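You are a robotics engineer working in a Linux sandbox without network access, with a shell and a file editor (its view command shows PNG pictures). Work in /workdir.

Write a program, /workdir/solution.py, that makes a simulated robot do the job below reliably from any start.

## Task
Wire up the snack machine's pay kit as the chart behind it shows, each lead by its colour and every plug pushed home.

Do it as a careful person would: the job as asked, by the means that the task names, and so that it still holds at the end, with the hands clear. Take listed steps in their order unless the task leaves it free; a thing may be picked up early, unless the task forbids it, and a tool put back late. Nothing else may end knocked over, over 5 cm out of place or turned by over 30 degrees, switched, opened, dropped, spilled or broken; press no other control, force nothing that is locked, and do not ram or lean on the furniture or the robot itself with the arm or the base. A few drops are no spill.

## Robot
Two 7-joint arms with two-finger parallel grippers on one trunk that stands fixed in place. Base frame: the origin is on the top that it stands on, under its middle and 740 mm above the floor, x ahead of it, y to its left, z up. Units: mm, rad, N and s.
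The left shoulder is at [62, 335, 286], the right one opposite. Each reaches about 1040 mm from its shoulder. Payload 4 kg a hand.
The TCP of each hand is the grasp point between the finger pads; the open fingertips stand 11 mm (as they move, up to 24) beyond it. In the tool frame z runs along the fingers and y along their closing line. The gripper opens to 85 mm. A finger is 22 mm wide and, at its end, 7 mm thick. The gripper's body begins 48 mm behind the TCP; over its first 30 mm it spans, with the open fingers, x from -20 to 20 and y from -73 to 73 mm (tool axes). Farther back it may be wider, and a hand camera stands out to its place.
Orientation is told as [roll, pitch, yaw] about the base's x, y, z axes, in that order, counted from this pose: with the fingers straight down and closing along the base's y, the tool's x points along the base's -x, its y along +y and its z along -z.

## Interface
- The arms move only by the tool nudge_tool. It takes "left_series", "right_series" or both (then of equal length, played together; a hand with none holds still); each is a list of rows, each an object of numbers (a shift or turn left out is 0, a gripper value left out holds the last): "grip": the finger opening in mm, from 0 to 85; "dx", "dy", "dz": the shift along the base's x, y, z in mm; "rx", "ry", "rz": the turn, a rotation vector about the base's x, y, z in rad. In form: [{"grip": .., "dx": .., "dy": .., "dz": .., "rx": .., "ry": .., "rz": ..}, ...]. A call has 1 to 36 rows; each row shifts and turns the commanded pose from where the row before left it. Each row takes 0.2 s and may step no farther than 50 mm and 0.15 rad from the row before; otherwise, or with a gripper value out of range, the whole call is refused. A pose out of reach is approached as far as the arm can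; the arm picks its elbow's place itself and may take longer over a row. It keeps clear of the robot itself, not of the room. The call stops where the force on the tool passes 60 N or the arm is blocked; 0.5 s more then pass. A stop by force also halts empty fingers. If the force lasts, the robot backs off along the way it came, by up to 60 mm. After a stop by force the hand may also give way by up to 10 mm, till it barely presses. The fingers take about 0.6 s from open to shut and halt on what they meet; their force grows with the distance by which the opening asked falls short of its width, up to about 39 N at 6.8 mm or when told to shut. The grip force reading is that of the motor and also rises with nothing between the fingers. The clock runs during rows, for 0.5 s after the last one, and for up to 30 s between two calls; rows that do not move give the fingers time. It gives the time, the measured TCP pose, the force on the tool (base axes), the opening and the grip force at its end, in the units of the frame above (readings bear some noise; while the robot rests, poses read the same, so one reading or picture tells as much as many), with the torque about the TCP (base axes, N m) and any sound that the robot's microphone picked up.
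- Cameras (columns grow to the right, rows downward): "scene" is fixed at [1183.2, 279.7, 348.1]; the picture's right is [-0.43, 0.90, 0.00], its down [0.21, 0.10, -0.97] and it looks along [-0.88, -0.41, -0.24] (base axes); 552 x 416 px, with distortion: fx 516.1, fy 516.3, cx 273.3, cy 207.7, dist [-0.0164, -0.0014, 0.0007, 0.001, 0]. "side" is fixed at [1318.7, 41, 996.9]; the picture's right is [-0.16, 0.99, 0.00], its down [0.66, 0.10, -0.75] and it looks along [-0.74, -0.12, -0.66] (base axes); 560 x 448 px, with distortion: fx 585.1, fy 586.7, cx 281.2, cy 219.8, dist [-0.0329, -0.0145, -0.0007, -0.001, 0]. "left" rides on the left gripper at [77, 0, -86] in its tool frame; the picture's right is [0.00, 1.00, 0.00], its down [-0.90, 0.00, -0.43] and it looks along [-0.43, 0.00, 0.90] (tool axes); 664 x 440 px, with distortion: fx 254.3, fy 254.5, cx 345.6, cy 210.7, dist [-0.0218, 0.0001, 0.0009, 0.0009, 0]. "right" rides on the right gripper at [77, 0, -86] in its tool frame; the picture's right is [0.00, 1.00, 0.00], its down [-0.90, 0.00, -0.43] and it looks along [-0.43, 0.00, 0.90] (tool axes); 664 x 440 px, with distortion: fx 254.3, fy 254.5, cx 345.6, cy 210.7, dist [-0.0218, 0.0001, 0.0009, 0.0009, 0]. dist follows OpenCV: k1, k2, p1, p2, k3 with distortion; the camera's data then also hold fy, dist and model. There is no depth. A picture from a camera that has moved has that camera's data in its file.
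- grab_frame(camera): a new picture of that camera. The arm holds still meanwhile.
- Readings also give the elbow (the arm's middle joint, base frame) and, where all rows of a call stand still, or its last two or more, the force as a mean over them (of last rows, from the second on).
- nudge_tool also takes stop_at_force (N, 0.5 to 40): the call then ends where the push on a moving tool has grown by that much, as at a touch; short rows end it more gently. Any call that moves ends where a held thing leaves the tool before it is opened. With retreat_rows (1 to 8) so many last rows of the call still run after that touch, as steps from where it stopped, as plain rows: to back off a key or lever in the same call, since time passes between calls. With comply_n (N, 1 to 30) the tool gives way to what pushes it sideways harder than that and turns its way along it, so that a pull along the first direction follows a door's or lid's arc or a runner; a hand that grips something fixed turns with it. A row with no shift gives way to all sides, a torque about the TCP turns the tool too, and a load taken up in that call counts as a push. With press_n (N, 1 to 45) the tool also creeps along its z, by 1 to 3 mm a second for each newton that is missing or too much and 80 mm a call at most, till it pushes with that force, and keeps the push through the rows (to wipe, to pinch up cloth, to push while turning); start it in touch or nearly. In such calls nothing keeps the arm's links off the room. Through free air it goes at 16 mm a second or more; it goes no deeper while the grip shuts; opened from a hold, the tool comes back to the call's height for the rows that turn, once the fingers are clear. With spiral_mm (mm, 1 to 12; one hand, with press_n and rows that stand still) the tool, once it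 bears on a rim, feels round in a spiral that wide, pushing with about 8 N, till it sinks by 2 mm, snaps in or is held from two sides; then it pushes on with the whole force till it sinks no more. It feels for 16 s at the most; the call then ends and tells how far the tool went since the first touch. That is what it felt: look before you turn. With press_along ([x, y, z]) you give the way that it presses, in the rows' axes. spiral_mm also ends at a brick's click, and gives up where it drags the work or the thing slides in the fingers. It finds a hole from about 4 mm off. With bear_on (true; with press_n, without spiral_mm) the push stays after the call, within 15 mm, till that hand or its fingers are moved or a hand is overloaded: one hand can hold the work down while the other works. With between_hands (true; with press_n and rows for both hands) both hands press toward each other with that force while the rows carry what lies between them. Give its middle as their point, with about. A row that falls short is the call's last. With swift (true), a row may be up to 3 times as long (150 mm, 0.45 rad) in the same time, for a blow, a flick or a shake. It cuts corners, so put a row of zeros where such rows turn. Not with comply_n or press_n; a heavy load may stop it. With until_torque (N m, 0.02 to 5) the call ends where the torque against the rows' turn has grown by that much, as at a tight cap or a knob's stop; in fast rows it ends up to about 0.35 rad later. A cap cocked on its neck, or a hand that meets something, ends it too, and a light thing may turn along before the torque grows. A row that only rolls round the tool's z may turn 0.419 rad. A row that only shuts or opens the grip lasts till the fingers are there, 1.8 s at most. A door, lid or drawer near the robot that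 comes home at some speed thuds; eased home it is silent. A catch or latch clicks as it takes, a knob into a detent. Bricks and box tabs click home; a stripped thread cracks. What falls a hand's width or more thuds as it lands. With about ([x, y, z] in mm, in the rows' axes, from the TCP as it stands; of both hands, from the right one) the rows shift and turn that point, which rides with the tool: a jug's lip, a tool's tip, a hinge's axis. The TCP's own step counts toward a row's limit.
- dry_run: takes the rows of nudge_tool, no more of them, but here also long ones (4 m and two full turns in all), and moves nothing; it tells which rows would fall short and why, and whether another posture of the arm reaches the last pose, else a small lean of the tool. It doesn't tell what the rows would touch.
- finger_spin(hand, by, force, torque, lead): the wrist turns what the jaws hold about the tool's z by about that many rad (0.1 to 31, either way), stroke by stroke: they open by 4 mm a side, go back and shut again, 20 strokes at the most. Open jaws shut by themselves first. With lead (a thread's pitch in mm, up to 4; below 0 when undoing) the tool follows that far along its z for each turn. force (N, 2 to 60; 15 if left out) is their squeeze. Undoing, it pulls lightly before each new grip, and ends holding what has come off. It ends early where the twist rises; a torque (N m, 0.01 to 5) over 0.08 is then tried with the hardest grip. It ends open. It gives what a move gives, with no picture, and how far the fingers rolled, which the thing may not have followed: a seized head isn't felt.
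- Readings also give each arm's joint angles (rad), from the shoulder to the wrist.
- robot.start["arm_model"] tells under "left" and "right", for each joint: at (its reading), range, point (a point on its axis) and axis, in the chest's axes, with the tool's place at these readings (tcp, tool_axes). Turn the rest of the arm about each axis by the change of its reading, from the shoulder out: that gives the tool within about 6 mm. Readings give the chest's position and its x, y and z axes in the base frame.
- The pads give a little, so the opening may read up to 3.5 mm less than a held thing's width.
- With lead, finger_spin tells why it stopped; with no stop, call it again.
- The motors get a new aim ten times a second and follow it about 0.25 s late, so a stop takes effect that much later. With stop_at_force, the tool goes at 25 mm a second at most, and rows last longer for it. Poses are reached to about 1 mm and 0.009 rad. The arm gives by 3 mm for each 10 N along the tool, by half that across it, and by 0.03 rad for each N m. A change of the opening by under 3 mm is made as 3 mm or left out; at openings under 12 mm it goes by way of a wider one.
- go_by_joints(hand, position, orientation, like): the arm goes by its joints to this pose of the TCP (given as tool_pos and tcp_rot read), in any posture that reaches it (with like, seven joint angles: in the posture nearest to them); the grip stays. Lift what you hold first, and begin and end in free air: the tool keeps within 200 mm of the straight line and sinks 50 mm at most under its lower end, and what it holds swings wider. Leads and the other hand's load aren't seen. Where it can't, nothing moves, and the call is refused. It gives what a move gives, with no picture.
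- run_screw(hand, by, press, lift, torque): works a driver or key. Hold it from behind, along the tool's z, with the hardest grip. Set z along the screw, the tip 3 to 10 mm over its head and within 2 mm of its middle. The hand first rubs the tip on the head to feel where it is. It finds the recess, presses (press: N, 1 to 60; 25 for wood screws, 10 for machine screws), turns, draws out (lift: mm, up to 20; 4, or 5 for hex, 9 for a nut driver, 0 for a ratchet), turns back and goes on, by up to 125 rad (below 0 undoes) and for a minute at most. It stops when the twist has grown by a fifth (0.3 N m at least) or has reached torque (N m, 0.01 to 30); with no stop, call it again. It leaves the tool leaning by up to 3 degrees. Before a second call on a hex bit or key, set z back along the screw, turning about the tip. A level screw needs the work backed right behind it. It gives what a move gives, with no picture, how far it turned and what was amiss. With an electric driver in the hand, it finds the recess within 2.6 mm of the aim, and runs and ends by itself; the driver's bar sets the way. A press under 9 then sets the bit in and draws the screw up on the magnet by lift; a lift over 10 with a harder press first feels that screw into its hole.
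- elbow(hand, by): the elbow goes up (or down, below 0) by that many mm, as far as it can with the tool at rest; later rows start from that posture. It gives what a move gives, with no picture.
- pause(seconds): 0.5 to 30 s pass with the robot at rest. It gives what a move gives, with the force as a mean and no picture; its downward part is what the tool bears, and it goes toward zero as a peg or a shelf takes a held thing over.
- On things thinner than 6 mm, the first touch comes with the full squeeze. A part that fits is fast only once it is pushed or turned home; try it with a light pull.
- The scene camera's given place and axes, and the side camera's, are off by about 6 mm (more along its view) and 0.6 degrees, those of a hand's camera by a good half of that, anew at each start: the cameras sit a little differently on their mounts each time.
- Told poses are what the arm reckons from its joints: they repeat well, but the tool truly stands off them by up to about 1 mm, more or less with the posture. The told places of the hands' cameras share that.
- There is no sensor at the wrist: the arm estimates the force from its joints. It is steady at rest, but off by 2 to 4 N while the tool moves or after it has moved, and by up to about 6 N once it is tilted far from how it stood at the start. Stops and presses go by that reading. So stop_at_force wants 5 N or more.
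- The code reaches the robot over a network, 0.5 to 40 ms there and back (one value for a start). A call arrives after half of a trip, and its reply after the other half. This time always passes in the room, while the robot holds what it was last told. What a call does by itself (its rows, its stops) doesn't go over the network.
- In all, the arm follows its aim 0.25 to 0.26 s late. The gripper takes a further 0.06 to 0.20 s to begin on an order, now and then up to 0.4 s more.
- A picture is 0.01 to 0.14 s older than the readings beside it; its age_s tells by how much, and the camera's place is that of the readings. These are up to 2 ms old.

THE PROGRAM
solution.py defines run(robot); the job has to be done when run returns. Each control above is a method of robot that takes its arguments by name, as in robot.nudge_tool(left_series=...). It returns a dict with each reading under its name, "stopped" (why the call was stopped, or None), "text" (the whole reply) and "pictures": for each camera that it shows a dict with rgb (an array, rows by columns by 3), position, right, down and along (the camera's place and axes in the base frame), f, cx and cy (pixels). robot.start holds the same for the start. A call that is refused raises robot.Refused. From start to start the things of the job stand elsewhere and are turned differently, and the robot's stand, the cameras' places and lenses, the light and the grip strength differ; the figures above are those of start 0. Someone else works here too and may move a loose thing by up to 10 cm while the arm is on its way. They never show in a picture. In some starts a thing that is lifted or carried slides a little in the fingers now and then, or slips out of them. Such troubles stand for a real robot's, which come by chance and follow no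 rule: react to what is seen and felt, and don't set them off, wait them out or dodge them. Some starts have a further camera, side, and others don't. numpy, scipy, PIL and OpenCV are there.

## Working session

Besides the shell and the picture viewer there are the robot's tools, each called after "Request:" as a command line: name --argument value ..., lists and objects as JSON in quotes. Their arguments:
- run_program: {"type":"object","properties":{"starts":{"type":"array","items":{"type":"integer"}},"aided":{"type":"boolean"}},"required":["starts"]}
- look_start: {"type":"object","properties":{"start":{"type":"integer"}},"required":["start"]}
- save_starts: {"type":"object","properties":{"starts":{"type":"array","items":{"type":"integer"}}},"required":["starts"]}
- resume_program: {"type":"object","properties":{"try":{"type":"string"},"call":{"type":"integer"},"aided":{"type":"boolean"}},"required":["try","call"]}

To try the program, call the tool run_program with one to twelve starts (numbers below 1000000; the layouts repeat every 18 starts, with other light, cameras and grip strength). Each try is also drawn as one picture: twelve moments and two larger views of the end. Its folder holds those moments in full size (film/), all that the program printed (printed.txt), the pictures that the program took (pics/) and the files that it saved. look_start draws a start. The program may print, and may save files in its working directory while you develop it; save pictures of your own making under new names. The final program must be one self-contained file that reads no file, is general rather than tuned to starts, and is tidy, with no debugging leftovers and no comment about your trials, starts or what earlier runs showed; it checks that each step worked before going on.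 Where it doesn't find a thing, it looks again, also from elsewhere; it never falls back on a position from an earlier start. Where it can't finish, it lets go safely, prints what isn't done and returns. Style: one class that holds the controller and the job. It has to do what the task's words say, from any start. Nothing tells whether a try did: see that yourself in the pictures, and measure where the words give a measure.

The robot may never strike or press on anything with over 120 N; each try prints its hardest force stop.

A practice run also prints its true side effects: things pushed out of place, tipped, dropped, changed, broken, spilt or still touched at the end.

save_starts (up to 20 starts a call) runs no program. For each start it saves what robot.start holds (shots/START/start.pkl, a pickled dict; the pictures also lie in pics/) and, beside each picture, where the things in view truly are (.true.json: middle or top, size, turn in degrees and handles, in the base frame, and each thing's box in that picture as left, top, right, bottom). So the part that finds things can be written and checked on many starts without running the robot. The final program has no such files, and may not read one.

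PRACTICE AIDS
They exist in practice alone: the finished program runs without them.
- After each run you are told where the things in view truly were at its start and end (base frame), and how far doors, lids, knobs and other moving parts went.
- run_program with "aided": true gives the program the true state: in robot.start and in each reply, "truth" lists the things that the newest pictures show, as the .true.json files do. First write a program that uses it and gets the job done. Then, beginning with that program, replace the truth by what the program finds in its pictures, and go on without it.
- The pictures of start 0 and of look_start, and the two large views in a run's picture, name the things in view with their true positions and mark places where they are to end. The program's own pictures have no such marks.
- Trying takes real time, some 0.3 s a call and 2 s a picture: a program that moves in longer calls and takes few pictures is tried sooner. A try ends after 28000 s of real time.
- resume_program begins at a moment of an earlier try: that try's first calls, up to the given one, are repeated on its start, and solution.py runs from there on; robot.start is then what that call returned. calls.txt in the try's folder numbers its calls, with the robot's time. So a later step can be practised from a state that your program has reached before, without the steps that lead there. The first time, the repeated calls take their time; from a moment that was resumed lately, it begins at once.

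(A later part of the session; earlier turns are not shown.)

View /workdir/v/s.png

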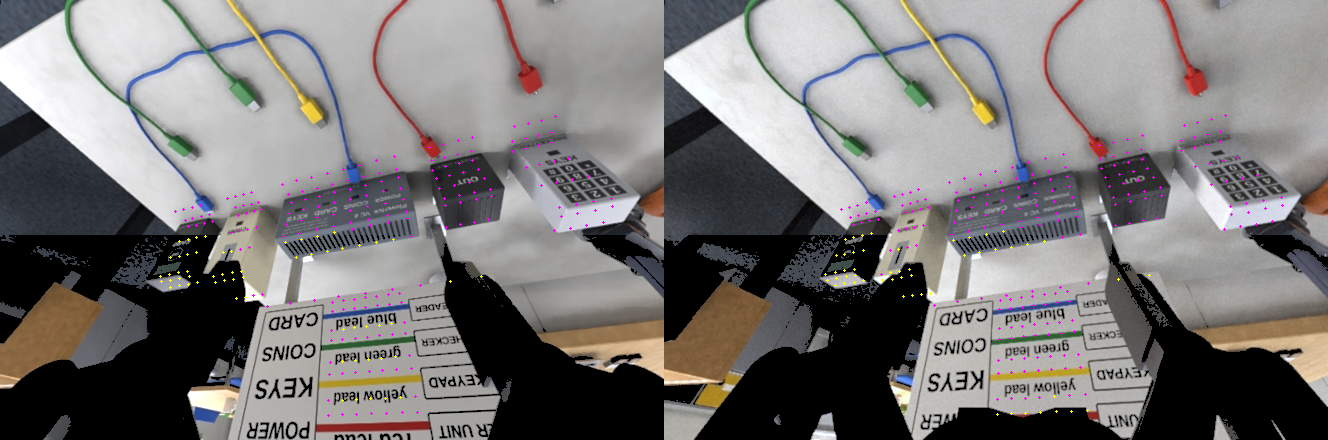

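```bash
cd /workdir && wc -l core.py && sed -n 1,420p core.py
```

```text
1329 core.py
"""Wires the snack machine's pay kit as its chart shows.

Poses are 4x4 matrices in the base frame (mm). The kit's frame has its origin on the table under
the middle of the controller's face, x along the row of boxes and y into their faces. A plug's
frame has its origin in the middle of its body and y along its tip.
"""
from collections import Counter
from itertools import permutations

import cv2
import numpy as np
from scipy.optimize import linear_sum_assignment
from scipy.sparse.csgraph import dijkstra
from scipy.spatial.distance import cdist
from scipy.spatial.transform import Rotation

HANDS = ("right", "left")
OTHER = {"right": "left", "left": "right"}
COLOURS = ("red", "yellow", "green", "blue")

# Keypad, power unit, controller, coin checker, card reader: x from, x to, depth, height, shade.
BOXES = np.array([[-345, -275, 45, 140, .62], [-229, -151, 66, 85, .15], [-108, 108, 60, 95, .36],
                  [157, 223, 75, 150, .72], [272, 347, 36, 130, .14]])
CHART_Y, CHART_BACK, CHART_HALF_WIDTH, CHART_TOP = 141, 151, 212, 432
# The chart's rows: height of the coloured bar, x of the two sockets it joins, size of their holes, length of the lead.
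CHART_ROWS = ((310, (-190, -75), (6.5, 6.5), 410), (260, (-310, 75), (13, 9), 660),
              (211, (-25, 190), (13, 9), 410), (161, (25, 310), (13, 5), 640))
SOCKET_NAMES = "power unit", "POWER", "keypad", "KEYS", "COINS", "coin checker", "CARD", "card reader"
SOCKET_Z = 39.6

PLUG_HALF = np.array([8.43, 13.78, 7.34])
PLUG_ROUNDING = 1.86
PLUG_Z, CABLE_Z = 7.2, 3
PLUG_HOME_Y = -14.1
PLUG_TIP = 12
BOOT = ((-13.78, 4.7), (-27.8, 2.3))  # y and radius at both ends of the cable's boot

WIDE, NARROW = 85.0, 30.0  # finger openings for looking and for taking a plug
PAD_END, PAD_HALF_WIDTH = 23.7, 11.0
OPEN_RUBBER = 9.7, 11.0  # half width and end, in tool axes, of the dark face of an open finger
# Joint angles that hold an arm high and out to its own side.
PARKS = {"left": np.array([-0.55, 0.25, 0, 1.0, 0, 1.6, 0.8]), "right": np.array([-0.85, 0.5, 0, 0.65, 0, 1.6, -0.5])}
# The third joint swings the elbow; its angle is sought in these ever finer steps.
SWINGS = np.linspace(-1.2, 1.2, 9), np.linspace(-0.2, 0.2, 5), np.linspace(-0.06, 0.06, 5)
# Balls that cover an arm: place along it (shoulder 0, elbow 1, wrist 2, flange 3), offset along the
# elbow's axis, radius. The first ones make up the upper arm.
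UPPER_ARM_BALLS = 19
ARM_BALLS = np.array([(0, -15, 47), (0, 15, 47), (.12, 0, 50), (.25, 0, 48), (.37, 0, 47), (.5, 0, 47)]
                     + list(np.linspace((.56, 4, 44), (.692, 37.4, 44), 6)) + list(np.linspace((.74, 28, 42), (1, 20, 44), 7))
                     + [(along, -26, 43) for along in np.linspace(1, 1.4, 5)]
                     + [(1.52, -12, 42), (1.65, 0, 40), (1.77, 0, 44), (1.88, 0, 50), (2, 0, 56), (2.2, 0, 50)]
                     + [(along, 0, 39) for along in (2.4, 2.6, 2.8, 3)])
# Balls that cover a hand, mirrored in y: x, y, z in tool axes, radius, share of the opening in y.
HAND_BALLS = np.array([
    [-8, 3.5, 20.7, 3, .5], [8, 3.5, 20.7, 3, .5], [-6, 5, 10, 5, .5], [6, 5, 10, 5, .5],
    [-4, 7, -2, 7, .5], [4, 7, -2, 7, .5], [0, 10, -20, 14, .5], [0, 10, -44, 20, .5],
    [0, 22, -60, 20, 0], [0, 48, -60, 20, .1], [-12, 15, -74, 8, 0], [-24, 7, -96.5, 12.5, 0], [-16, 22, -96, 13, 0],
    [4, 18, -95, 28, 0], [0, 0, -115, 38, 0], [0, 0, -138, 39, 0],
    [-48, 10, -88, 5, 0], [-41, 10, -88, 5, 0], [-46, 8, -99, 7, 0], [-46, 8, -110, 7, 0],
    [80, 12, -95, 22, 0], [58, 24, -158, 26, 0]])
MAST_RADIUS, BASE_RADIUS = 30, 47
# Grips: lean of the tool and its turn about the vertical (degrees), how far the pads end behind the
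# plug's middle and how high over the table.
PLUGGING_GRIPS = np.array([(3, 0, 8, 6), (5, 0, 6, 5.8), (7, 0, 4, 5.4), (10, 0, 8, 5), (13, 0, 8, 4.5),
                           (13, 0, 4, 4.5), (16, 0, 4, 3.8), (20, 0, 4, 3)])
MOVING_GRIPS = np.array([(tilt, turn, back, 3) for tilt in range(-50, 60, 10) for turn in (0, 180) for back in (-2, 4, 9)])
CABLE_GRIPS = np.array([(tilt, turn, 0, 0.8) for tilt in range(-45, 50, 15) for turn in (-30, 0, 30, 150, 180, 210)])
LIFT = (0, 0, 60)
# Places tried for the hole (x, z), and the pushes at each: force, and how near to home it must bring the plug.
PROBES = ((0, 0), (0, 1.8), (0, -1.8), (1.8, 0), (-1.8, 0), (0, 3.6), (0, -3.6))
PUSHES = ((10, 7.7), (16, 6.5), (22, 5.5), (28, 0))
DROOP = 0.002  # how far the hand pitches under a push, in rad per N


def frame(x=0.0, y=0.0, z=0.0, yaw=0.0, pitch=0.0):
    """Pose, or array of poses, that is turned about z and then about its own x."""
    x, y, z, yaw, pitch = np.broadcast_arrays(x, y, z, yaw, pitch)
    c, s, cp, sp, zero = np.cos(yaw), np.sin(yaw), np.cos(pitch), np.sin(pitch), np.zeros(x.shape)
    cells = [c, -s * cp, s * sp, x, s, c * cp, -c * sp, y, zero, sp, cp, z, zero, zero, zero, zero + 1]
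    return np.stack(cells, -1).reshape(x.shape + (4, 4))


def place(pose, points):
    return np.asarray(points) @ pose[..., :3, :3].swapaxes(-1, -2) + pose[..., None, :3, 3]


def relative(origin, pose):
    return np.linalg.inv(origin) @ pose


def yaw_of(pose):
    return np.arctan2(pose[..., 1, 0], pose[..., 0, 0])


def apart(a, b):
    """Level distance between poses."""
    return np.linalg.norm((a - b)[..., :2, 3], axis=-1)


def lattice(*axes):
    return np.stack(np.meshgrid(*axes, indexing="ij"), -1).reshape(-1, len(axes)).astype(float)


def lying(rows):
    """Poses of plugs on the table, from their x, y, yaw and, if there is a fourth figure, pitch."""
    pitch = rows[..., 3:].sum(-1)
    return frame(rows[..., 0], rows[..., 1], PLUG_Z + PLUG_HALF[1] * np.abs(pitch), rows[..., 2], pitch)


def tool_down(tilt):
    """Tool pointing down, with its camera on the -y side, and leant that way by tilt degrees."""
    axes = np.array([[0, -1, 0, 0], [-1, 0, 0, 0], [0, 0, -1, 0], [0, 0, 0, 1.0]])
    return frame(pitch=np.radians(tilt)) @ axes


def grasp_pose(tilt, turn, back, height):
    """The tool's pose in the frame of a plug that lies on the table."""
    rise = height - PLUG_Z + PAD_HALF_WIDTH * np.abs(np.sin(np.radians(tilt)))
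    return frame(0, -back, rise, np.radians(turn)) @ tool_down(tilt) @ frame(z=-PAD_END)


def standoff(tilt):
    """How far from home a plug is held so that the camera sees the socket past it."""
    return 22 + 0.6 * tilt


def lead_curve(start, end, length):
    """Level points along a lead that lies in a U between plugs at these two poses."""
    angles = np.linspace(0, np.pi, 120)[:, None]
    ray = np.c_[np.cos(angles), np.sin(angles)]
    across, out = np.hsplit(ray / np.linalg.norm(ray, 4, axis=1, keepdims=True), 2)
    share = (1 - across) / 2
    chord = (1 - share) * start[:2, 3] + share * end[:2, 3]
    curves = chord - np.arange(20, 400, 10)[:, None, None] * out * ((1 - share) * start[:2, 1] + share * end[:2, 1])
    return curves[np.abs(np.linalg.norm(np.diff(curves, axis=1), axis=2).sum(1) - length).argmin()]


def crossed(ends, others):
    """Whether two leads must cross, by the places of their ends along the row of boxes."""
    return np.prod(np.subtract.outer(ends, others)) < 0


def hindrance(before, after, other):
    """From 0 to 1: how much the plug of another lead is hindered by a lead that is carried from one lie to another."""
    if other["colour"] == after["colour"]:
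        return 0
    cover = np.interp(cdist(after["lead"], other["body"]).min(), [18, 36], [1, 0])
    if (before["ends"][0] < other["ends"][0]) == (after["ends"][0] < other["ends"][0]):
        return cover
    # Of two leads that cross, the lower one winds round the upper when it is carried back over it.
    if crossed(after["ends"], other["ends"]):
        winds = not crossed(after["ends"], other["homeward"])
    else:
        winds = before["layer"] < other["layer"]
    return max(cover, 0.7 * winds)


def order_costs(harms):
    """For each plug, the least sum of harms[..., earlier, later] over the orders in which it goes first."""
    count = harms.shape[-1]
    ranks = np.argsort(list(permutations(range(count))), axis=1)
    costs = np.tensordot(harms, ranks[:, :, None] < ranks[:, None], ((-2, -1), (1, 2)))
    return costs.reshape(harms.shape[:-1] + (-1,)).min(-1)


def foreign(leads, colour):
    return np.concatenate([points for name, points in leads.items() if name != colour] + [np.zeros((1, 3))])


def lead_within(plug, leads, back, front, half_width, half_width_aloft):
    """Whether another lead runs through a stretch along the plug, of one width on the table and another over it."""
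    x, y, z = place(np.linalg.inv(plug["pose"]), foreign(leads, plug["colour"])).T
    return ((y > back) & (y < front) & (np.abs(x) < np.where(z > 3, half_width_aloft, half_width))).sum() > 4


def covered(plug, leads):
    """Whether another lead runs over the plug, or arches so near to it that the fingers would catch it."""
    return lead_within(plug, leads, -24, 16, 6, 19)


def rows_of(offset, turn, count):
    return [dict(zip(("dx", "dy", "dz", "rx", "ry", "rz"), (np.r_[offset, turn] / count).tolist()))] * count


def turn_between(pose, goal):
    return Rotation.from_matrix(goal[..., :3, :3] @ pose[..., :3, :3].swapaxes(-1, -2)).as_rotvec()


def project(picture, points):
    axes = np.array([picture["right"], picture["down"], picture["along"]])
    seen = (points - picture["position"]) @ axes.T
    depth = np.maximum(seen[..., 2], 1e-3)
    x, y = seen[..., 0] / depth, seen[..., 1] / depth
    k1, k2, p1, p2, k3 = picture.get("dist", np.zeros(5))
    r2 = x * x + y * y
    gain = 1 + r2 * (k1 + r2 * (k2 + r2 * k3))
    column = picture["cx"] + picture["f"] * (x * gain + 2 * p1 * x * y + p2 * (r2 + 2 * x * x))
    row = picture["cy"] + picture.get("fy", picture["f"]) * (y * gain + 2 * p2 * x * y + p1 * (r2 + 2 * y * y))
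    return np.where((r2 < 3)[..., None], np.stack([column, row], -1), -99).astype(np.float32)


def sample(image, pixels):
    """Values of a float image at rows of pixels; NaN outside it."""
    return cv2.remap(image, pixels.astype(np.float32), None, cv2.INTER_LINEAR, borderValue=(np.nan,) * 4)


def balanced(rgb):
    """The picture scaled so that the table, which makes up most of its bright part, is a set grey."""
    pixels = rgb[::4, ::4].reshape(-1, 3)
    brightness = pixels.min(1)
    table = np.median(pixels[brightness >= np.percentile(brightness, 70)], 0)
    return (rgb * (190 / np.maximum(table, 1))).astype(np.float32)


def tint(rgb, colour):
    red, green, blue = np.moveaxis(rgb, -1, 0)
    return {"red": red - np.maximum(green, blue), "yellow": np.minimum(red, green) - blue,
            "green": green - np.maximum(red, blue), "blue": blue - np.maximum(red, green)}[colour]


def coloured(rgb, colour):
    return tint(rgb, colour) > 0.27 * rgb.max(-1) + 6


def climb(score, start, span, rounds=4, steps=5):
    """Coarse-to-fine grid search for the parameters with the highest score."""
    best, grid = np.asarray(start, float), lattice(*[np.linspace(-1, 1, steps)] * len(start)) * span
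    for _ in range(rounds):
        values = score(best + grid)
        best, grid = best + grid[values.argmax()], grid * 0.45
    return best, values.max()


def likeness(values, expected):
    """Correlation of each row of samples with a pattern, lowered by the share that is not in view."""
    values, expected = np.atleast_3d(values), expected.reshape(1, len(expected), -1)
    known = ~np.isnan(values)
    count = known.sum(1, keepdims=True) + 1e-6
    a, b = (np.where(known, v - np.where(known, v, 0).sum(1, keepdims=True) / count, 0) for v in (values, expected))
    correlation = (a * b).sum((1, 2)) / np.sqrt((a * a).sum((1, 2)) * (b * b).sum((1, 2)) + 1e-9)
    return correlation * np.sqrt(known.mean((1, 2)))


def edge_contrast(image, pixels, normals, width=1.0):
    """How much higher the image is just inside each outline point than just outside."""
    steps = [sample(image, pixels - d * normals) - sample(image, pixels + d * normals) for d in (0.6 * width, 1.6 * width)]
    return np.nan_to_num(np.mean(steps, 0))


def plug_outline(picture, pose):
    """Points of a plug (in its frame) that draw its silhouette, and their outward normals in the picture."""
    a, b = lattice(*[np.linspace(0, np.pi / 2, 3)] * 2).T
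    corner = PLUG_HALF - PLUG_ROUNDING + PLUG_ROUNDING * np.c_[np.cos(a) * np.cos(b), np.sin(a) * np.cos(b), np.sin(b)]
    body = (lattice(*[(-1, 1)] * 3)[:, None] * corner).reshape(-1, 3)
    ring = np.linspace(0, 2 * np.pi, 12, endpoint=False)
    boot = np.concatenate([np.c_[radius * np.cos(ring), 0 * ring + y, radius * np.sin(ring)] for y, radius in BOOT])
    hulls = []
    for part in (body, boot):
        pixels = project(picture, place(pose, part))
        order = cv2.convexHull(pixels, returnPoints=False).ravel()
        hulls.append((part[order], pixels[order]))
    spacing = max(cv2.arcLength(hulls[0][1], True), 1) / 60
    points, normals = [], []
    for (corners, pixels), (_, other) in zip(hulls, hulls[::-1]):
        sides, steps = np.roll(pixels, -1, 0) - pixels, np.roll(corners, -1, 0) - corners
        ends = np.r_[0, np.cumsum(np.linalg.norm(sides, axis=1))]
        for along in np.arange(spacing / 2, ends[-1], spacing):
            i = np.searchsorted(ends, along) - 1
            length = ends[i + 1] - ends[i]
            share = (along - ends[i]) / length
            point = corners[i] + share * steps[i]
            if point[1] > BOOT[1][0] + 1 and cv2.pointPolygonTest(other, (pixels[i] + share * sides[i]).tolist(), True) < -1:
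                points.append(point)
                normals.append([sides[i, 1] / length, -sides[i, 0] / length])
    return np.reshape(points, (-1, 3)), np.reshape(normals, (-1, 2))


def fit_plug(picture, image, poses, start, span, rounds=4):
    """Fits a plug's silhouette to a tint image. `poses` turns rows of parameters into plug poses.

    Gives the parameters and the share of the outline that lies on an edge of the colour.
    """
    for width, shrink in ((1.5, 1), (1.0, 0.3))[:1 + (rounds > 2)]:
        points, normals = plug_outline(picture, poses(np.atleast_2d(start))[0])
        if len(points) < 20:
            return start, 0.0

        def contrast(rows):
            return edge_contrast(image, project(picture, place(poses(rows), points)), normals, width)
        start, _ = climb(lambda rows: contrast(rows).mean(1), start, shrink * np.asarray(span), rounds)
    inside = sample(image, project(picture, place(poses(start[None]), PLUG_HALF * lattice(*[(-.5, .5)] * 3))))
    level = max(np.nan_to_num(inside).mean(), 15)
    return start, np.clip(contrast(start[None]) / (0.5 * level), -1, 1).mean()


def sighting(picture, image, start, span):
    """A plug on the table near the given x, y and yaw. A bent lead may hold its tail up."""
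    flat, quality = fit_plug(picture, image, lying, start, span)
    if quality < 0.8:
        tipped, better = fit_plug(picture, image, lying, [*flat, -0.2], [4, 4, 0.08, 0.15])
        if better > max(quality + 0.1, 0.75) and tipped[3] < -0.1:
            return {"pose": lying(tipped[:3]), "quality": better, "tipped": True}
    return {"pose": lying(flat), "quality": quality, "tipped": False}


def kit_pattern():
    """Points on the boxes, the table before them and the chart, with their shade and colourfulness."""
    table, xs, bars = 0.75, np.linspace(-62, 62, 7), np.array([row[0] for row in CHART_ROWS])
    parts = [(lattice(xs, [CHART_Y], bars), 0.4, 0.6), (lattice(xs, [CHART_Y], bars - 17), table, 0),
             (lattice(np.linspace(-200, 200, 9), [CHART_Y], [135, 420]), table, 0)]
    for x0, x1, depth, height, shade in BOXES:
        xs = np.linspace(x0 + 7, x1 - 7, max(4, int((x1 - x0) / 25)))
        parts += [(lattice(xs, [0], np.linspace(7, height - 7, 4)), shade, 0),
                  (lattice(xs, [8, depth - 8], [height]), shade, 0), (lattice(xs, [-14, -40], [0]), table, 0)]
    looks = [np.tile([np.log(shade + 0.03), 2 * colour], (len(points), 1)) for points, shade, colour in parts]
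    return np.concatenate([part[0] for part in parts]), np.concatenate(looks)


def fit_kit(pictures):
    """The kit's x, y and yaw that suit the pictures best, and how well."""
    points, expected = kit_pattern()
    looks = [np.dstack([np.log(rgb.mean(2) + 0.03), 2 * np.ptp(rgb, axis=2) / (rgb.max(2) + 0.15)])
             for rgb in (picture["rgb"] / 255 for picture in pictures)]

    def scorer(blur):
        images = [cv2.GaussianBlur(look, (0, 0), blur * picture["f"] / 500) for look, picture in zip(looks, pictures)]

        def score(rows):
            poses = frame(rows[:, 0], rows[:, 1], 0, rows[:, 2])
            return np.mean([(((picture["position"] - poses[:, :3, 3]) * poses[:, :3, 1]).sum(1) < 0)
                            * likeness(sample(image, project(picture, place(poses, points))), expected)
                            for picture, image in zip(pictures, images)], 0)
        return score
    rows = lattice(np.arange(100, 701, 25), np.arange(-400, 401, 25), np.radians(np.arange(0, 360, 7.5)))
    scores = np.concatenate(list(map(scorer(5), np.array_split(rows, 12))))
    score = scorer(2)
    return max((climb(score, row, [20, 20, 0.08]) for row in rows[np.argsort(-scores)[:8]]), key=lambda fit: fit[1])


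def fit_socket(picture, kit, socket, span):
    """How far a socket lies from its place in the kit, along x and y, and how well it matches."""
    width, height = socket["hole"]
    points = lattice(np.arange(-9, 9.1, 0.5), [0], np.arange(-7, 7.1, 0.5))
    x, _, z = np.abs(points.T)
    outside = np.hypot(x, z) - width / 2 if width == height else np.maximum(x - width / 2, z - height / 2)
    points, outside = points[outside < 2.3], outside[outside < 2.3]
    rim, hole = 0.5, 0.1
    expected = (rim - hole) * np.tanh(2 * outside) + (socket["shade"] - rim) * np.tanh(2 * (outside - 1))
    image = picture["rgb"].min(2)

    def score(rows):
        poses = kit @ frame(socket["x"] + rows[:, 0], rows[:, 1], SOCKET_Z)
        return likeness(sample(image, project(picture, place(poses, points))), expected)
    rough, _ = climb(score, [0, 0], [span, span], rounds=1, steps=min(3 * span + 1, 55))
    return climb(score, rough, [0.8, 0.8], rounds=3)


class Wiring:
    """Drives both arms and does the job. A step that does not work raises RuntimeError."""

    def __init__(self, robot):
        self.robot = robot
        self.reading = robot.start
        self.random = np.random.default_rng(0)
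        self.arms = {hand: self.arm_model(hand) for hand in HANDS}
        self.camera_shift = {hand: np.zeros(3) for hand in HANDS}
        # Until the kit is found, all the room that it could take up counts as solid.
        self.kit = frame()
        self.blocks = np.array([[[220, -900, 0], [1000, 900, CHART_TOP]]], float)
        self.sockets, self.seated = [], set()
        self.plugged = {}  # for each socket, how its plug was put in
        self.loose, self.leads = [], {}
        self.carried = Counter()  # for each socket, when its plug was last laid on the table
        self.held = None  # pose of the held plug in the tool's frame
        self.heard, self.failures, self.remedies = Counter(), Counter(), {}
        self.askew = set()  # sockets whose plug would not go in as it was held

    # ------------------------------------------------------------------ kinematics

    def arm_model(self, hand):
        told, chest = self.robot.start["arm_model"][hand], np.array(self.robot.start["chest position"])
        points, axes = np.array(told["point"]) + chest, np.array(told["axis"])
        axes /= np.linalg.norm(axes, axis=1, keepdims=True)
        twists = np.zeros((7, 4, 4))
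        twists[:, :3, :3], twists[:, :3, 3] = np.cross(np.eye(3), axes[:, None]), np.cross(points, axes)
        tool = frame(*(np.array(told["tcp"]) + chest))
        tool[:3, :3] = np.transpose(told["tool_axes"])
        return {"at": np.array(told["at"]), "range": np.array(told["range"]), "points": points,
                "axes": axes, "twists": twists, "tool": tool}

    def forward(self, hand, joints):
        """Tool pose, and a point on each joint's axis and its direction, for rows of joint angles."""
        arm = self.arms[hand]
        angles = (joints - arm["at"])[..., None, None]
        links = np.eye(4) + np.sin(angles) * arm["twists"] + (1 - np.cos(angles)) * (arm["twists"] @ arm["twists"])
        for i in range(1, 7):
            links[..., i, :, :] = links[..., i - 1, :, :] @ links[..., i, :, :]
        points = place(links, arm["points"][:, None])[..., 0, :]
        return links[..., 6, :, :] @ arm["tool"], points, (links[..., :3, :3] @ arm["axes"][..., None])[..., 0]

    def inverse(self, hand, poses, joints, keep_swing=False, rounds=14):
        """Joint angles near the given ones that reach the poses, and whether they do so within their ranges."""
        for _ in range(rounds):
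            tool, points, axes = self.forward(hand, joints)
            error = np.c_[(poses - tool)[:, :3, 3] / 300, turn_between(tool, poses)]
            rates = np.concatenate([np.cross(axes, tool[:, None, :3, 3] - points) / 300, axes], -1)
            rates[:, 2] *= not keep_swing
            step = (rates @ np.linalg.solve(rates.swapaxes(1, 2) @ rates + 1e-3 * np.eye(6), error[..., None]))[..., 0]
            joints = joints + step * np.minimum(1, 0.5 / (np.abs(step).max(1, keepdims=True) + 1e-9))
        joints = (joints + np.pi) % (2 * np.pi) - np.pi
        low, high = self.arms[hand]["range"].T
        return joints, (np.abs(error).max(1) < 2e-3) & ((joints > low + 0.08) & (joints < high - 0.08)).all(1)

    def postures(self, hand, poses, swings):
        """Elbow-up joint angles that reach the poses with the given swings, and whether they do."""
        arm = self.arms[hand]
        out = place(poses, [[0, 0, -310]])[:, 0] - arm["points"][1]
        joints = np.tile([0, 0.6, 0, 1.4, 0, 1.1, 0], (len(poses), 1))
        joints[:, 2] = swings
        joints[:, 0] = np.arctan2(out[:, 1], out[:, 0]) * arm["axes"][0, 2] + 0.5 * joints[:, 2]
```

```bash
cd /workdir && sed -n 420,860p core.py
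```

```text
        joints[:, 0] = np.arctan2(out[:, 1], out[:, 0]) * arm["axes"][0, 2] + 0.5 * joints[:, 2]
        tool, _, axes = self.forward(hand, joints)
        joints[:, 6] = ((yaw_of(poses) - yaw_of(tool) + np.pi) % (2 * np.pi) - np.pi) * np.sign(axes[:, 6, 2])
        return self.inverse(hand, poses, joints, keep_swing=True)

    # ------------------------------------------------------------------ clearance

    def arm_balls(self, hand, points, axes):
        along, offset, radii = ARM_BALLS.T
        weights = np.maximum(0, 1 - np.abs(along[:, None] - np.arange(4)))
        side = axes[..., 3:4, :] * (1 if hand == "left" else -1)
        return weights @ points[..., [1, 3, 5, 6], :] + offset[:, None] * side, radii

    def hand_balls(self, tool, opening):
        local = HAND_BALLS[:, :3] + np.outer(HAND_BALLS[:, 4], [0, opening, 0])
        return place(tool, np.r_[local, local * [1, -1, 1]]), np.tile(HAND_BALLS[:, 3], 2)

    def kit_distance(self, points):
        local = place(np.linalg.inv(self.kit), points)[..., None, :]
        outside = np.maximum(self.blocks[:, 0] - local, local - self.blocks[:, 1])
        return (np.linalg.norm(np.maximum(outside, 0), axis=-1) + np.minimum(outside.max(-1), 0)).min(-1)

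    def room_gap(self, centres, radii):
        """Distance of sets of balls from the kit and the robot's mast."""
        mast = np.hypot(centres[..., 0], centres[..., 1]) - MAST_RADIUS
        return (np.minimum(self.kit_distance(centres), mast) - radii).min(-1)

    @staticmethod
    def table_gap(centres, radii):
        return (centres[..., 2] - radii).min(-1)

    @staticmethod
    def ball_gap(centres, radii, others, other_radii):
        squares = ((centres ** 2).sum(-1)[..., None] + (others ** 2).sum(-1)[..., None, :]
                   - 2 * centres @ others.swapaxes(-1, -2))
        return (np.sqrt(np.abs(squares)) - radii[:, None] - other_radii).min((-1, -2))

    def clearance(self, hand, joints, idle, opening, held=None):
        """Gaps that the arm's links and its hand keep, with the other arm at the joint angles `idle`."""
        other = OTHER[hand]
        idle_tool, *idle_joints = self.forward(other, idle)
        bases = [(np.linspace(arm["points"][0] * [1, 1, 0], arm["points"][0] + [0, 0, 90], 8), np.full(8, BASE_RADIUS))
                 for arm in (self.arms[other], self.arms[hand])]
        parts = [self.arm_balls(other, *idle_joints), self.hand_balls(idle_tool, WIDE)] + bases
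        body, body_radii = (np.concatenate(part) for part in zip(*parts))
        tool, points, axes = self.forward(hand, joints)
        (links, link_radii), (parts, radii) = self.arm_balls(hand, points, axes), self.hand_balls(tool, opening)
        upper = UPPER_ARM_BALLS
        arm_gap = np.min([self.room_gap(links, link_radii), self.table_gap(links, link_radii),
                          self.ball_gap(links[:, upper:], link_radii[upper:], body, body_radii),
                          self.ball_gap(links[:, :upper], link_radii[:upper], body[:-8], body_radii[:-8]),
                          self.ball_gap(parts, radii, body, body_radii),
                          self.ball_gap(parts, radii, links[:, :upper], link_radii[:upper])], 0)
        hand_gap = np.minimum(self.room_gap(parts, radii), self.table_gap(parts, radii) - SOCKET_Z)
        if held is not None:
            hand_gap = np.minimum(hand_gap, self.room_gap(place(tool @ held, [[0, -6, 0], [0, 6, 0], [0, 18, 0]]), 9))
        return arm_gap, hand_gap

    def reach(self, hand, stages, opening=NARROW):
        """How much room the arm has on each of several ways of its tool, and its best posture at their ends.

        `stages` holds the ways' first poses, their second poses and so on. Where there is too little room it is -inf.
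        """
        balls = self.hand_balls(np.array(stages), opening)
        hand_gap = self.room_gap(*balls).min(0)
        wrist = np.linalg.norm(place(stages[0], [[0, 0, -310]])[:, 0] - self.arms[hand]["points"][1], axis=1)
        merit = np.where((wrist < 740) & (hand_gap > 1.5) & (self.table_gap(*balls).min(0) > 0.5), 0, -np.inf)
        swing, best = np.zeros(len(merit)), np.zeros((len(merit), 7))
        for steps in SWINGS:
            ways = np.flatnonzero(merit > -30)
            if not len(ways):
                break
            rows, swings = np.repeat(ways, len(steps)), (swing[ways, None] + steps).ravel()
            joints, reached = self.postures(hand, stages[0][rows], swings)
            room = 40
            for stage in stages:
                joints, still = self.inverse(hand, stage[rows], joints, rounds=4)
                gap, _ = self.clearance(hand, joints, PARKS[OTHER[hand]], opening)
                reached &= still
                # A straight elbow or wrist counts as a lack of room, too.
                room = np.minimum(room, np.min([gap, 50 * joints[:, 3] - 6, 50 * np.abs(joints[:, 5]) - 5], 0))
            room = np.where(reached, room, -np.inf)
            chosen = (room - 2 * np.abs(swings)).reshape(len(ways), -1).argmax(1) + len(steps) * np.arange(len(ways))
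            merit[ways], swing[ways], best[ways] = room[chosen], swings[chosen], joints[chosen]
        return np.where(merit > 4, np.minimum(merit, 4 * hand_gap) - 3 * np.abs(swing), -np.inf), best

    def route(self, hand, start, goal, idle, opening, held):
        """Joint angles to pass, in straight lines, on a free way to the goal; none if no way is found."""
        def gaps(joints):
            return np.array(self.clearance(hand, joints, idle, opening, held))

        def free(a, b, margin):
            line = np.linspace(a, b, 3 + int(np.abs(b - a)[:6].max() / 0.03 + np.abs(b - a)[6] / 0.1))
            from_ends = np.abs(line[:, None] - [start, goal])[..., :6].max(-1)
            return (gaps(line) >= np.minimum((end_gaps[:, None] - 1 + margin * from_ends).min(-1), margin)).all()

        end_gaps = gaps(np.array([start, goal]))
        if free(start, goal, 15):
            return [goal]
        for count, margin in ((40, 15), (120, 10), (250, 5)):
            shares = np.clip(self.random.uniform(-0.3, 1.3, (count, 1)), 0, 1)
            seeds = start + shares * (goal - start)
            shifts = self.random.normal(size=(count, 3)) * self.random.uniform(0.2, 1, (count, 1))
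            shifts *= [60, 60, 110] if held is not None else [130, 130, 250]
            poses = frame(*shifts[:, :2].T, np.abs(shifts[:, 2])) @ self.forward(hand, seeds)[0]
            seeds[:, 2] += self.random.normal(0, 0.15, count)
            stops, reached = self.inverse(hand, poses, seeds)
            nodes = np.r_[[start, goal], stops[reached & (gaps(stops).min(0) > margin)]]
            marks = np.c_[nodes * [2, 2, 1, 1.5, 1, 1, 0.3], self.forward(hand, nodes)[0][:, :3, 3] / (300 if held is None else 40)]
            cost = cdist(marks, marks) + 0.1
            for _ in range(300):
                distance, following = dijkstra(cost, indices=1, return_predecessors=True)
                if np.isinf(distance[0]):
                    break
                path = [0]
                while path[-1] != 1:
                    path.append(following[path[-1]])
                blocked = [(a, b) for a, b in zip(path, path[1:]) if not free(nodes[a], nodes[b], margin)]
                if not blocked:
                    return list(nodes[path[1:]])
                for a, b in blocked:
                    cost[a, b] = cost[b, a] = np.inf
        return []

    # ------------------------------------------------------------------ motion

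    def joints(self, hand):
        return np.array(self.reading[hand + "_joint angles"])

    def opening(self, hand):
        return self.reading[hand + "_gripper_width"]

    def force(self, hand):
        return np.array(self.reading[hand + "_contact_force"])

    def tool(self, hand):
        pose = frame(*self.reading[hand + "_tool_pos"])
        pose[:3, :3] = Rotation.from_euler("xyz", self.reading[hand + "_tcp_rot"]).as_matrix() * [-1, 1, -1]
        return pose

    def command(self, control, **arguments):
        try:
            self.reading = control(**arguments)
        except self.robot.Refused as refusal:
            raise RuntimeError(f"a move was refused: {refusal}") from None
        self.heard.update({sound: str(self.reading.get("heard")).count(sound) for sound in ("snap", "pop")})

    def expect_free(self, hand):
        if self.reading["stopped"] or "leant on" in self.reading["text"]:
            raise RuntimeError(f"the {hand} arm met something: {self.reading['stopped'] or 'with a link'}")

    def nudge(self, hand, rows, **options):
        self.command(self.robot.nudge_tool, **{hand + "_series": rows}, **options)

    def grip(self, hand, opening):
        if abs(self.opening(hand) - opening) > 3:
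            self.nudge(hand, [{"grip": opening}, {}])

    def shift(self, hand, offset, turn=(0, 0, 0), **options):
        count = 1 + int(max(np.linalg.norm(offset) / 25, np.linalg.norm(turn) / 0.1))
        self.nudge(hand, rows_of(offset, turn, count) + [{}], **options)

    def move(self, hand, goal, within=None, **options):
        """Moves the tool in a straight line; with `within`, corrects till it is that near to the goal."""
        for _ in range(3):
            tool = self.tool(hand)
            self.shift(hand, (goal - tool)[:3, 3], turn_between(tool, goal), **options)
            self.expect_free(hand)
            if within is None or np.linalg.norm((goal - self.tool(hand))[:3, 3]) < within:
                break

    def swing(self, hand, joints):
        """One step in joint space; where the robot declines it, the tool is led along the same way."""
        pose = self.forward(hand, joints)[0]
        angles = Rotation.from_matrix(pose[:3, :3] * [-1, 1, -1]).as_euler("xyz")
        try:
            self.command(self.robot.go_by_joints, hand=hand, position=pose[:3, 3].tolist(),
                         orientation=angles.tolist(), like=joints.tolist())
        except RuntimeError:
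            for stop in self.forward(hand, np.linspace(self.joints(hand), joints, 5)[1:])[0]:
                self.move(hand, stop, stop_at_force=20)
        self.expect_free(hand)

    def travel(self, hand, goal):
        """Takes the arm to the given joint angles, clear of the kit and of the robot."""
        start, idle = self.joints(hand), self.joints(OTHER[hand])
        if np.abs(goal - start).max() < 0.1:
            return
        stops = self.route(hand, start, goal, idle, self.opening(hand), self.held)
        if not stops:
            raise RuntimeError(f"there is no free way for the {hand} arm")
        for stop in stops:
            count = 1 + int((np.abs(stop - start) / [.7, .7, .9, .7, 1.2, 1.2, 2]).max())
            for joints in np.linspace(start, stop, count + 1)[1:]:
                self.swing(hand, joints)
            # The elbow falls behind on a long way, which matters where it has little room.
            tight = self.clearance(hand, stop[None], idle, self.opening(hand))[0] < 50
            if tight and np.abs(self.joints(hand) - stop).max() > 0.02:
                self.swing(hand, stop)
            start = stop

    def take_turn(self, hand):
        """Gets the other arm out of the way."""
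        self.travel(OTHER[hand], PARKS[OTHER[hand]])

    # ------------------------------------------------------------------ seeing

    def look(self, camera):
        picture = dict(self.robot.grab_frame(camera=camera)["pictures"][camera])
        picture["rgb"] = balanced(picture["rgb"])
        picture["position"] = np.array(picture["position"])
        if camera in HANDS:
            picture["position"] += self.tool(camera)[:3, :3] @ self.camera_shift[camera]
        return picture

    def look_at(self, hand, point, yaw, distance, tilt=5):
        """A picture of a point, taken as nearly from the given side and distance as the arm can."""
        changes = lattice([0, -.3, .3, -.6, .6], [0, -10, 10, -20], [1, 1.15, .85, 1.4])
        lens = frame(-77 + 0.43 * distance * changes[:, 2], 0, 86 - 0.9 * distance * changes[:, 2])
        poses = frame(*point, yaw + changes[:, 0]) @ tool_down(tilt + changes[:, 1]) @ lens
        merit, joints = self.reach(hand, [poses], WIDE)
        merit[self.room_gap(*self.hand_balls(poses, WIDE)) < 25] = -np.inf
        merit -= np.abs(changes - [0, 0, 1]) @ [25, 0.5, 50]
        if np.isinf(merit.max()):
            return None
        self.take_turn(hand)
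        self.travel(hand, joints[merit.argmax()])
        self.grip(hand, WIDE)
        return self.look(hand)

    def look_at_kit(self, hand, x, y, z=0, turn=0, distance=310, tilt=5):
        return self.look_at(hand, place(self.kit, [[x, y, z]])[0], yaw_of(self.kit) + turn, distance, tilt)

    def set_kit(self, x, y, yaw, doubt=0):
        self.kit = frame(x, y, 0, yaw)
        blocks = [[[x0, 0, 0], [x1, depth, height]] for x0, x1, depth, height, _ in BOXES]
        blocks.append([[-CHART_HALF_WIDTH, CHART_Y, 0], [CHART_HALF_WIDTH, CHART_BACK, CHART_TOP]])
        self.blocks = np.array(blocks) + doubt * np.array([[-1, -1, 0], [1, 1, 0]])

    def home(self, socket):
        """Pose of a plug that is home in the socket."""
        return self.kit @ frame(self.sockets[socket]["x"], PLUG_HOME_Y, SOCKET_Z)

    def find_kit(self):
        """Finds the kit roughly with the fixed cameras, then with a hand's; gives the pictures that showed it."""
        pictures = [self.look(camera) for camera in self.robot.start["pictures"] if camera not in HANDS]
        self.set_kit(*fit_kit(pictures)[0], doubt=70)
        for x, y, turn, distance in ((0, 0, 0, 420), (-150, 0, -0.4, 500), (0, -150, 0.4, 500), (0, -250, 0, 550)):
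            picture = self.look_at_kit("right", x, y, 60, turn, distance, tilt=20)
            if picture is not None:
                behind_fingers = picture["rgb"][int(picture["cy"]) + 25:]
                behind_fingers[behind_fingers.max(2) < 75] = np.nan
                found, quality = fit_kit([picture])
                if quality > 0.6:
                    self.set_kit(*found, doubt=15)
                    return pictures + [picture]
        raise RuntimeError("the kit was not found")

    def read_chart(self, pictures):
        """Gives each socket the colour of the bar in its row of the chart."""
        votes = np.zeros((len(CHART_ROWS), len(COLOURS)))
        for picture in pictures:
            for row, (height, *_) in enumerate(CHART_ROWS):
                points = place(self.kit, lattice(np.linspace(-50, 50, 11), [CHART_Y], height + np.arange(-20, 21)))
                rgb = np.nan_to_num(sample(picture["rgb"], project(picture, points).reshape(11, -1, 2)))
                votes[row] += [np.median(tint(rgb, colour).max(1).clip(0)) for colour in COLOURS]
        rows, columns = linear_sum_assignment(votes, maximize=True)
        if votes[rows, columns].min() < 15:
            raise RuntimeError("the chart could not be read")
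        self.sockets = [{"x": x, "hole": hole, "length": length, "colour": COLOURS[column],
                         "shade": BOXES[BOXES[:, 0] < x][-1, 4]}
                        for (_, xs, hole, length), column in zip(CHART_ROWS, columns) for x in xs]

    def find_sockets(self):
        """Sets the kit's pose exactly by its sockets, each seen from close by and from straight before it."""
        nominal, seen = [], []
        for hand, x, tilt in (("right", 0, 25), ("right", -160, 25), ("left", 310, 10), ("left", 190, 10),
                              ("right", 130, 25), ("right", -260, 25)):
            picture = self.look_at_kit(hand, x, 0, SOCKET_Z, distance=210, tilt=tilt)
            for socket in self.sockets if picture is not None else []:
                offset, quality = fit_socket(picture, self.kit, socket, 24)
                if quality > 0.7 and abs(socket["x"] - x) < 90:
                    nominal.append(socket["x"])
                    seen.append(offset)
            if len(set(nominal)) >= 4 and np.ptp(nominal) > 350:
                xs, (along, across) = np.array(nominal), np.transpose(seen)
                slope = np.median([(across[i] - across[j]) / (xs[i] - xs[j])
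                                   for i, j in np.argwhere(xs[:, None] - xs > 200)])
                exact = self.kit @ frame(np.median(along), np.median(across - slope * xs), 0, slope)
                self.set_kit(*exact[:2, 3], yaw_of(exact))
                return
        raise RuntimeError("the sockets were not found")

    def fit_camera(self, hand, picture):
        """Where the camera sits off its told place, by the edges of the open pads, and the share of them seen."""
        y, (half, end) = self.opening(hand) / 2, OPEN_RUBBER
        edges = np.array([[[-half, y, -22], [-half, y, end - 4]], [[3 - half, y, end], [half - 3, y, end]],
                          [[half, y + 0.7, end], [half, y + 1.5, end]]])
        edges, tool = np.r_[edges, edges * [1, -1, 1]], self.tool(hand)
        ends = project(picture, place(tool, edges))
        normals = (ends[:, 1] - ends[:, 0])[:, ::-1] * [1, -1]
        outward = ends[:, 0] - project(picture, place(tool, np.repeat([[0, y, 0], [0, -y, 0]], 3, 0)))
        normals *= (np.sign((normals * outward).sum(1)) / np.linalg.norm(normals, axis=1))[:, None]
        points = np.linspace(edges[:, 0], edges[:, 1], 12, axis=1).reshape(-1, 3)
        darkness = -picture["rgb"].max(2)

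        def contrast(rows, width):
            pixels = project(picture, place(tool, points - rows[:, None]))
            return edge_contrast(darkness, pixels, np.repeat(normals, 12, 0), width)
        shift, _ = climb(lambda rows: contrast(rows, 2).mean(1), np.zeros(3), [12] * 3, rounds=2, steps=17)
        shift, _ = climb(lambda rows: contrast(rows, 1).mean(1), shift, [1.5] * 3)
        return shift, (contrast(shift[None], 1) > 25).mean()

    def calibrate(self, hand):
        """Measures the place of the hand's camera while it sees its fingers against the bare table."""
        side = 1 if hand == "left" else -1
        for x, y, turn in ((130, -110, 1.3), (60, -130, 0.9), (200, -160, 1.5), (0, -200, 0)):
            picture = self.look_at_kit(hand, side * x, y, turn=side * turn, distance=210, tilt=0)
            if picture is not None:
                shift, clear = self.fit_camera(hand, picture)
                if clear > 0.9:
                    self.camera_shift[hand] += shift
                    return
        raise RuntimeError(f"the {hand} camera does not see its fingers clearly")

    def find_leads(self, pictures):
        """Points on the lead of each colour. Near a socket that holds it, a lead arches over the table."""
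        leads = {}
        for colour in COLOURS:
            spots = place(self.kit, lattice(np.arange(-450, 450, 2), np.arange(-380, 0, 2), [CABLE_Z]))
            for socket in self.seated.intersection(self.sockets_for(colour)):
                way = np.linalg.norm((spots - self.home(socket)[:3, 3])[:, :2], axis=1)
                spots[:, 2] = np.maximum(spots[:, 2], np.interp(way, [45, 160], [SOCKET_Z, CABLE_Z]))
            views = [sample(picture["rgb"], project(picture, spots.reshape(450, -1, 3))) for picture in pictures]
            leads[colour] = spots[coloured(np.nan_to_num(views), colour).any(0).ravel()]
        return leads

    def find_plugs(self, picture, colours=COLOURS):
        """Loose plugs in a picture, with their colour, pose and the quality of the sighting."""
        spots = place(self.kit, lattice(np.arange(-480, 480, 1.5), np.arange(-420, 60, 1.5), [PLUG_Z])).reshape(640, -1, 3)
        view = np.nan_to_num(sample(picture["rgb"], project(picture, spots)))
        plugs = []
        for colour in colours:
            taken = [project(picture, self.home(i)[:3, 3]) for i in self.seated.intersection(self.sockets_for(colour))]
            depth = cv2.distanceTransform(coloured(view, colour).astype(np.uint8), cv2.DIST_L2, 5) * 1.5
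            count, labels = cv2.connectedComponents((depth > 5.5).astype(np.uint8))
            image = tint(picture["rgb"], colour)
            for blob in (labels == label for label in range(1, count)):
                centre = np.average(spots[blob], 0, depth[blob] - 5)
                sight = picture["position"] - centre
                distance = np.linalg.norm(sight)
                hidden = self.kit_distance(centre + np.linspace(0, 0.8, 60)[:, None] * sight).min() < 0
                seated = any(np.linalg.norm(project(picture, centre) - pixel) < 25 * picture["f"] / distance
                             for pixel in taken)
                if hidden or seated or not 6 < blob.sum() < 700:
                    continue
                fits = [fit_plug(picture, image, lying, [*centre[:2], yaw], [3, 3, 0.15], rounds=1)
                        for yaw in np.linspace(-np.pi, np.pi, 16, endpoint=False)]
                plug = max((sighting(picture, image, found, [2, 2, 0.15])
                            for found, _ in sorted(fits, key=lambda fit: -fit[1])[:3]), key=lambda plug: plug["quality"])
                if plug["quality"] > 0.6:
                    plugs.append(dict(plug, colour=colour, quality=plug["quality"] - distance / 2000))
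        return plugs

    def trace_cable(self, plug):
        """Poses, like those of a plug, every 20 mm along the first part of its cable."""
        points = np.r_[place(plug["pose"], [[0, BOOT[1][0], 0]]), self.leads[plug["colour"]][::2]][:, :2]
        steps = cdist(points, points)
        distance, previous = dijkstra(np.where(steps < 35, steps ** 1.5, 0), indices=0, return_predecessors=True)
        path = [np.where(np.isfinite(distance), distance, 0).argmax()]
        while path[-1] != 0:
            path.append(previous[path[-1]])
        path = points[path[::-1]]
        along = np.r_[0, np.cumsum(np.linalg.norm(np.diff(path, axis=0), axis=1))]
        x, y = (np.interp(np.arange(10, min(along[-1] - 30, 230), 10), along, values) for values in path.T)
        return frame(x[1:-1], y[1:-1], PLUG_Z, np.arctan2(x[2:] - x[:-2], y[:-2] - y[2:]))[::2]

    def sockets_for(self, colour):
        return [i for i, socket in enumerate(self.sockets) if socket["colour"] == colour]

    def pair_up(self, sightings):
        """The best sightings of loose plugs, each with its socket and the pose of its lead's other end."""
        loose = []
        for colour in COLOURS:
            sockets, plugs = self.sockets_for(colour), []
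            free = [socket for socket in sockets if socket not in self.seated]
            for plug in sorted(sightings, key=lambda plug: -plug["quality"]):
                if plug["colour"] == colour and all(apart(plug["pose"], other["pose"]) > 22 for other in plugs):
                    plugs.append(plug)
            plugs = plugs[:len(free)]
            ways = np.reshape([apart(plug["pose"], self.home(i)) for plug in plugs for i in free], (len(plugs), len(free)))
            taken = {free[j]: plugs[i] for i, j in zip(*linear_sum_assignment(ways ** 2))}
            for socket, other in (sockets, sockets[::-1]):
                if socket in taken:
                    loose.append(dict(taken[socket], socket=socket, partner=taken[other]["pose"] if other in taken else self.home(other)))
        return loose

    def survey(self, anew=False):
        """Looks over the table, from more places if need be, till every loose plug has been seen."""
        views = [("right", -170, -70, 0), ("right", 170, -70, 0), ("right", 0, -200, 0), ("left", 250, -100, 0.3),
                 ("right", -300, -60, 0.6), ("right", 0, -40, -0.7), ("right", -300, -220, 0), ("right", 250, -220, 0)]
        pictures, sightings = [], []
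        for i in self.random.permutation(len(views)) if anew else range(len(views)):
            hand, x, y, turn = views[i]
            picture = self.look_at_kit(hand, x, y, turn=turn)
            if picture is not None:
                pictures.append(picture)
                sightings += self.find_plugs(picture)
                if len(self.pair_up(sightings)) + len(self.seated) == len(self.sockets):
                    break
        if not pictures:
            raise RuntimeError("no hand can look at the table")
        self.loose, self.leads = self.pair_up(sightings), self.find_leads(pictures)

    def check_seated(self):
        """Looks at the sockets from close by and notes which hold a plug; gives those whose plug stands out."""
        sightings, self.heard["pop"] = {}, 0
        for hand, x in (("right", -130), ("right", 130), ("left", 250), ("right", -280), ("right", 0)):
            if all(sightings.get(i, (0, 0))[0] > 0.75 for i in self.seated) and len(sightings):
                break
            picture = self.look_at_kit(hand, x, -15, SOCKET_Z, distance=230, tilt=10)
            for i, socket in enumerate(self.sockets if picture is not None else []):
                (_, gap), quality = fit_plug(picture, tint(picture["rgb"], socket["colour"]),
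                                             lambda rows: self.home(i) @ frame(rows[:, 0], -rows[:, 1]), [0, 1], [3, 4])
                sightings[i] = max(sightings.get(i, (0, 0)), (quality, gap))
        gaps = {i: gap for i, (quality, gap) in sightings.items() if quality > 0.6 and i in self.plugged}
        self.seated = set(gaps)
        return [i for i, gap in gaps.items() if gap > np.median(list(gaps.values())) + 1.8]

    # ------------------------------------------------------------------ planning

    def reach_plugs(self, hand, plugs, grips, *offsets):
        """Merits and entry postures for each plug pose with each grip; the way out passes the offsets."""
        stages = [(plugs[:, None] @ frame(*offset) @ grasp_pose(*grips.T)).reshape(-1, 4, 4)
                  for offset in ((0, 0, 0),) + offsets]
        merit, joints = self.reach(hand, stages)
        return merit.reshape(len(plugs), -1), joints.reshape(len(plugs), -1, 7)

    def reach_table(self, hand, plugs, grips):
        return self.reach_plugs(hand, plugs, grips, np.divide(LIFT, 2), LIFT)
```

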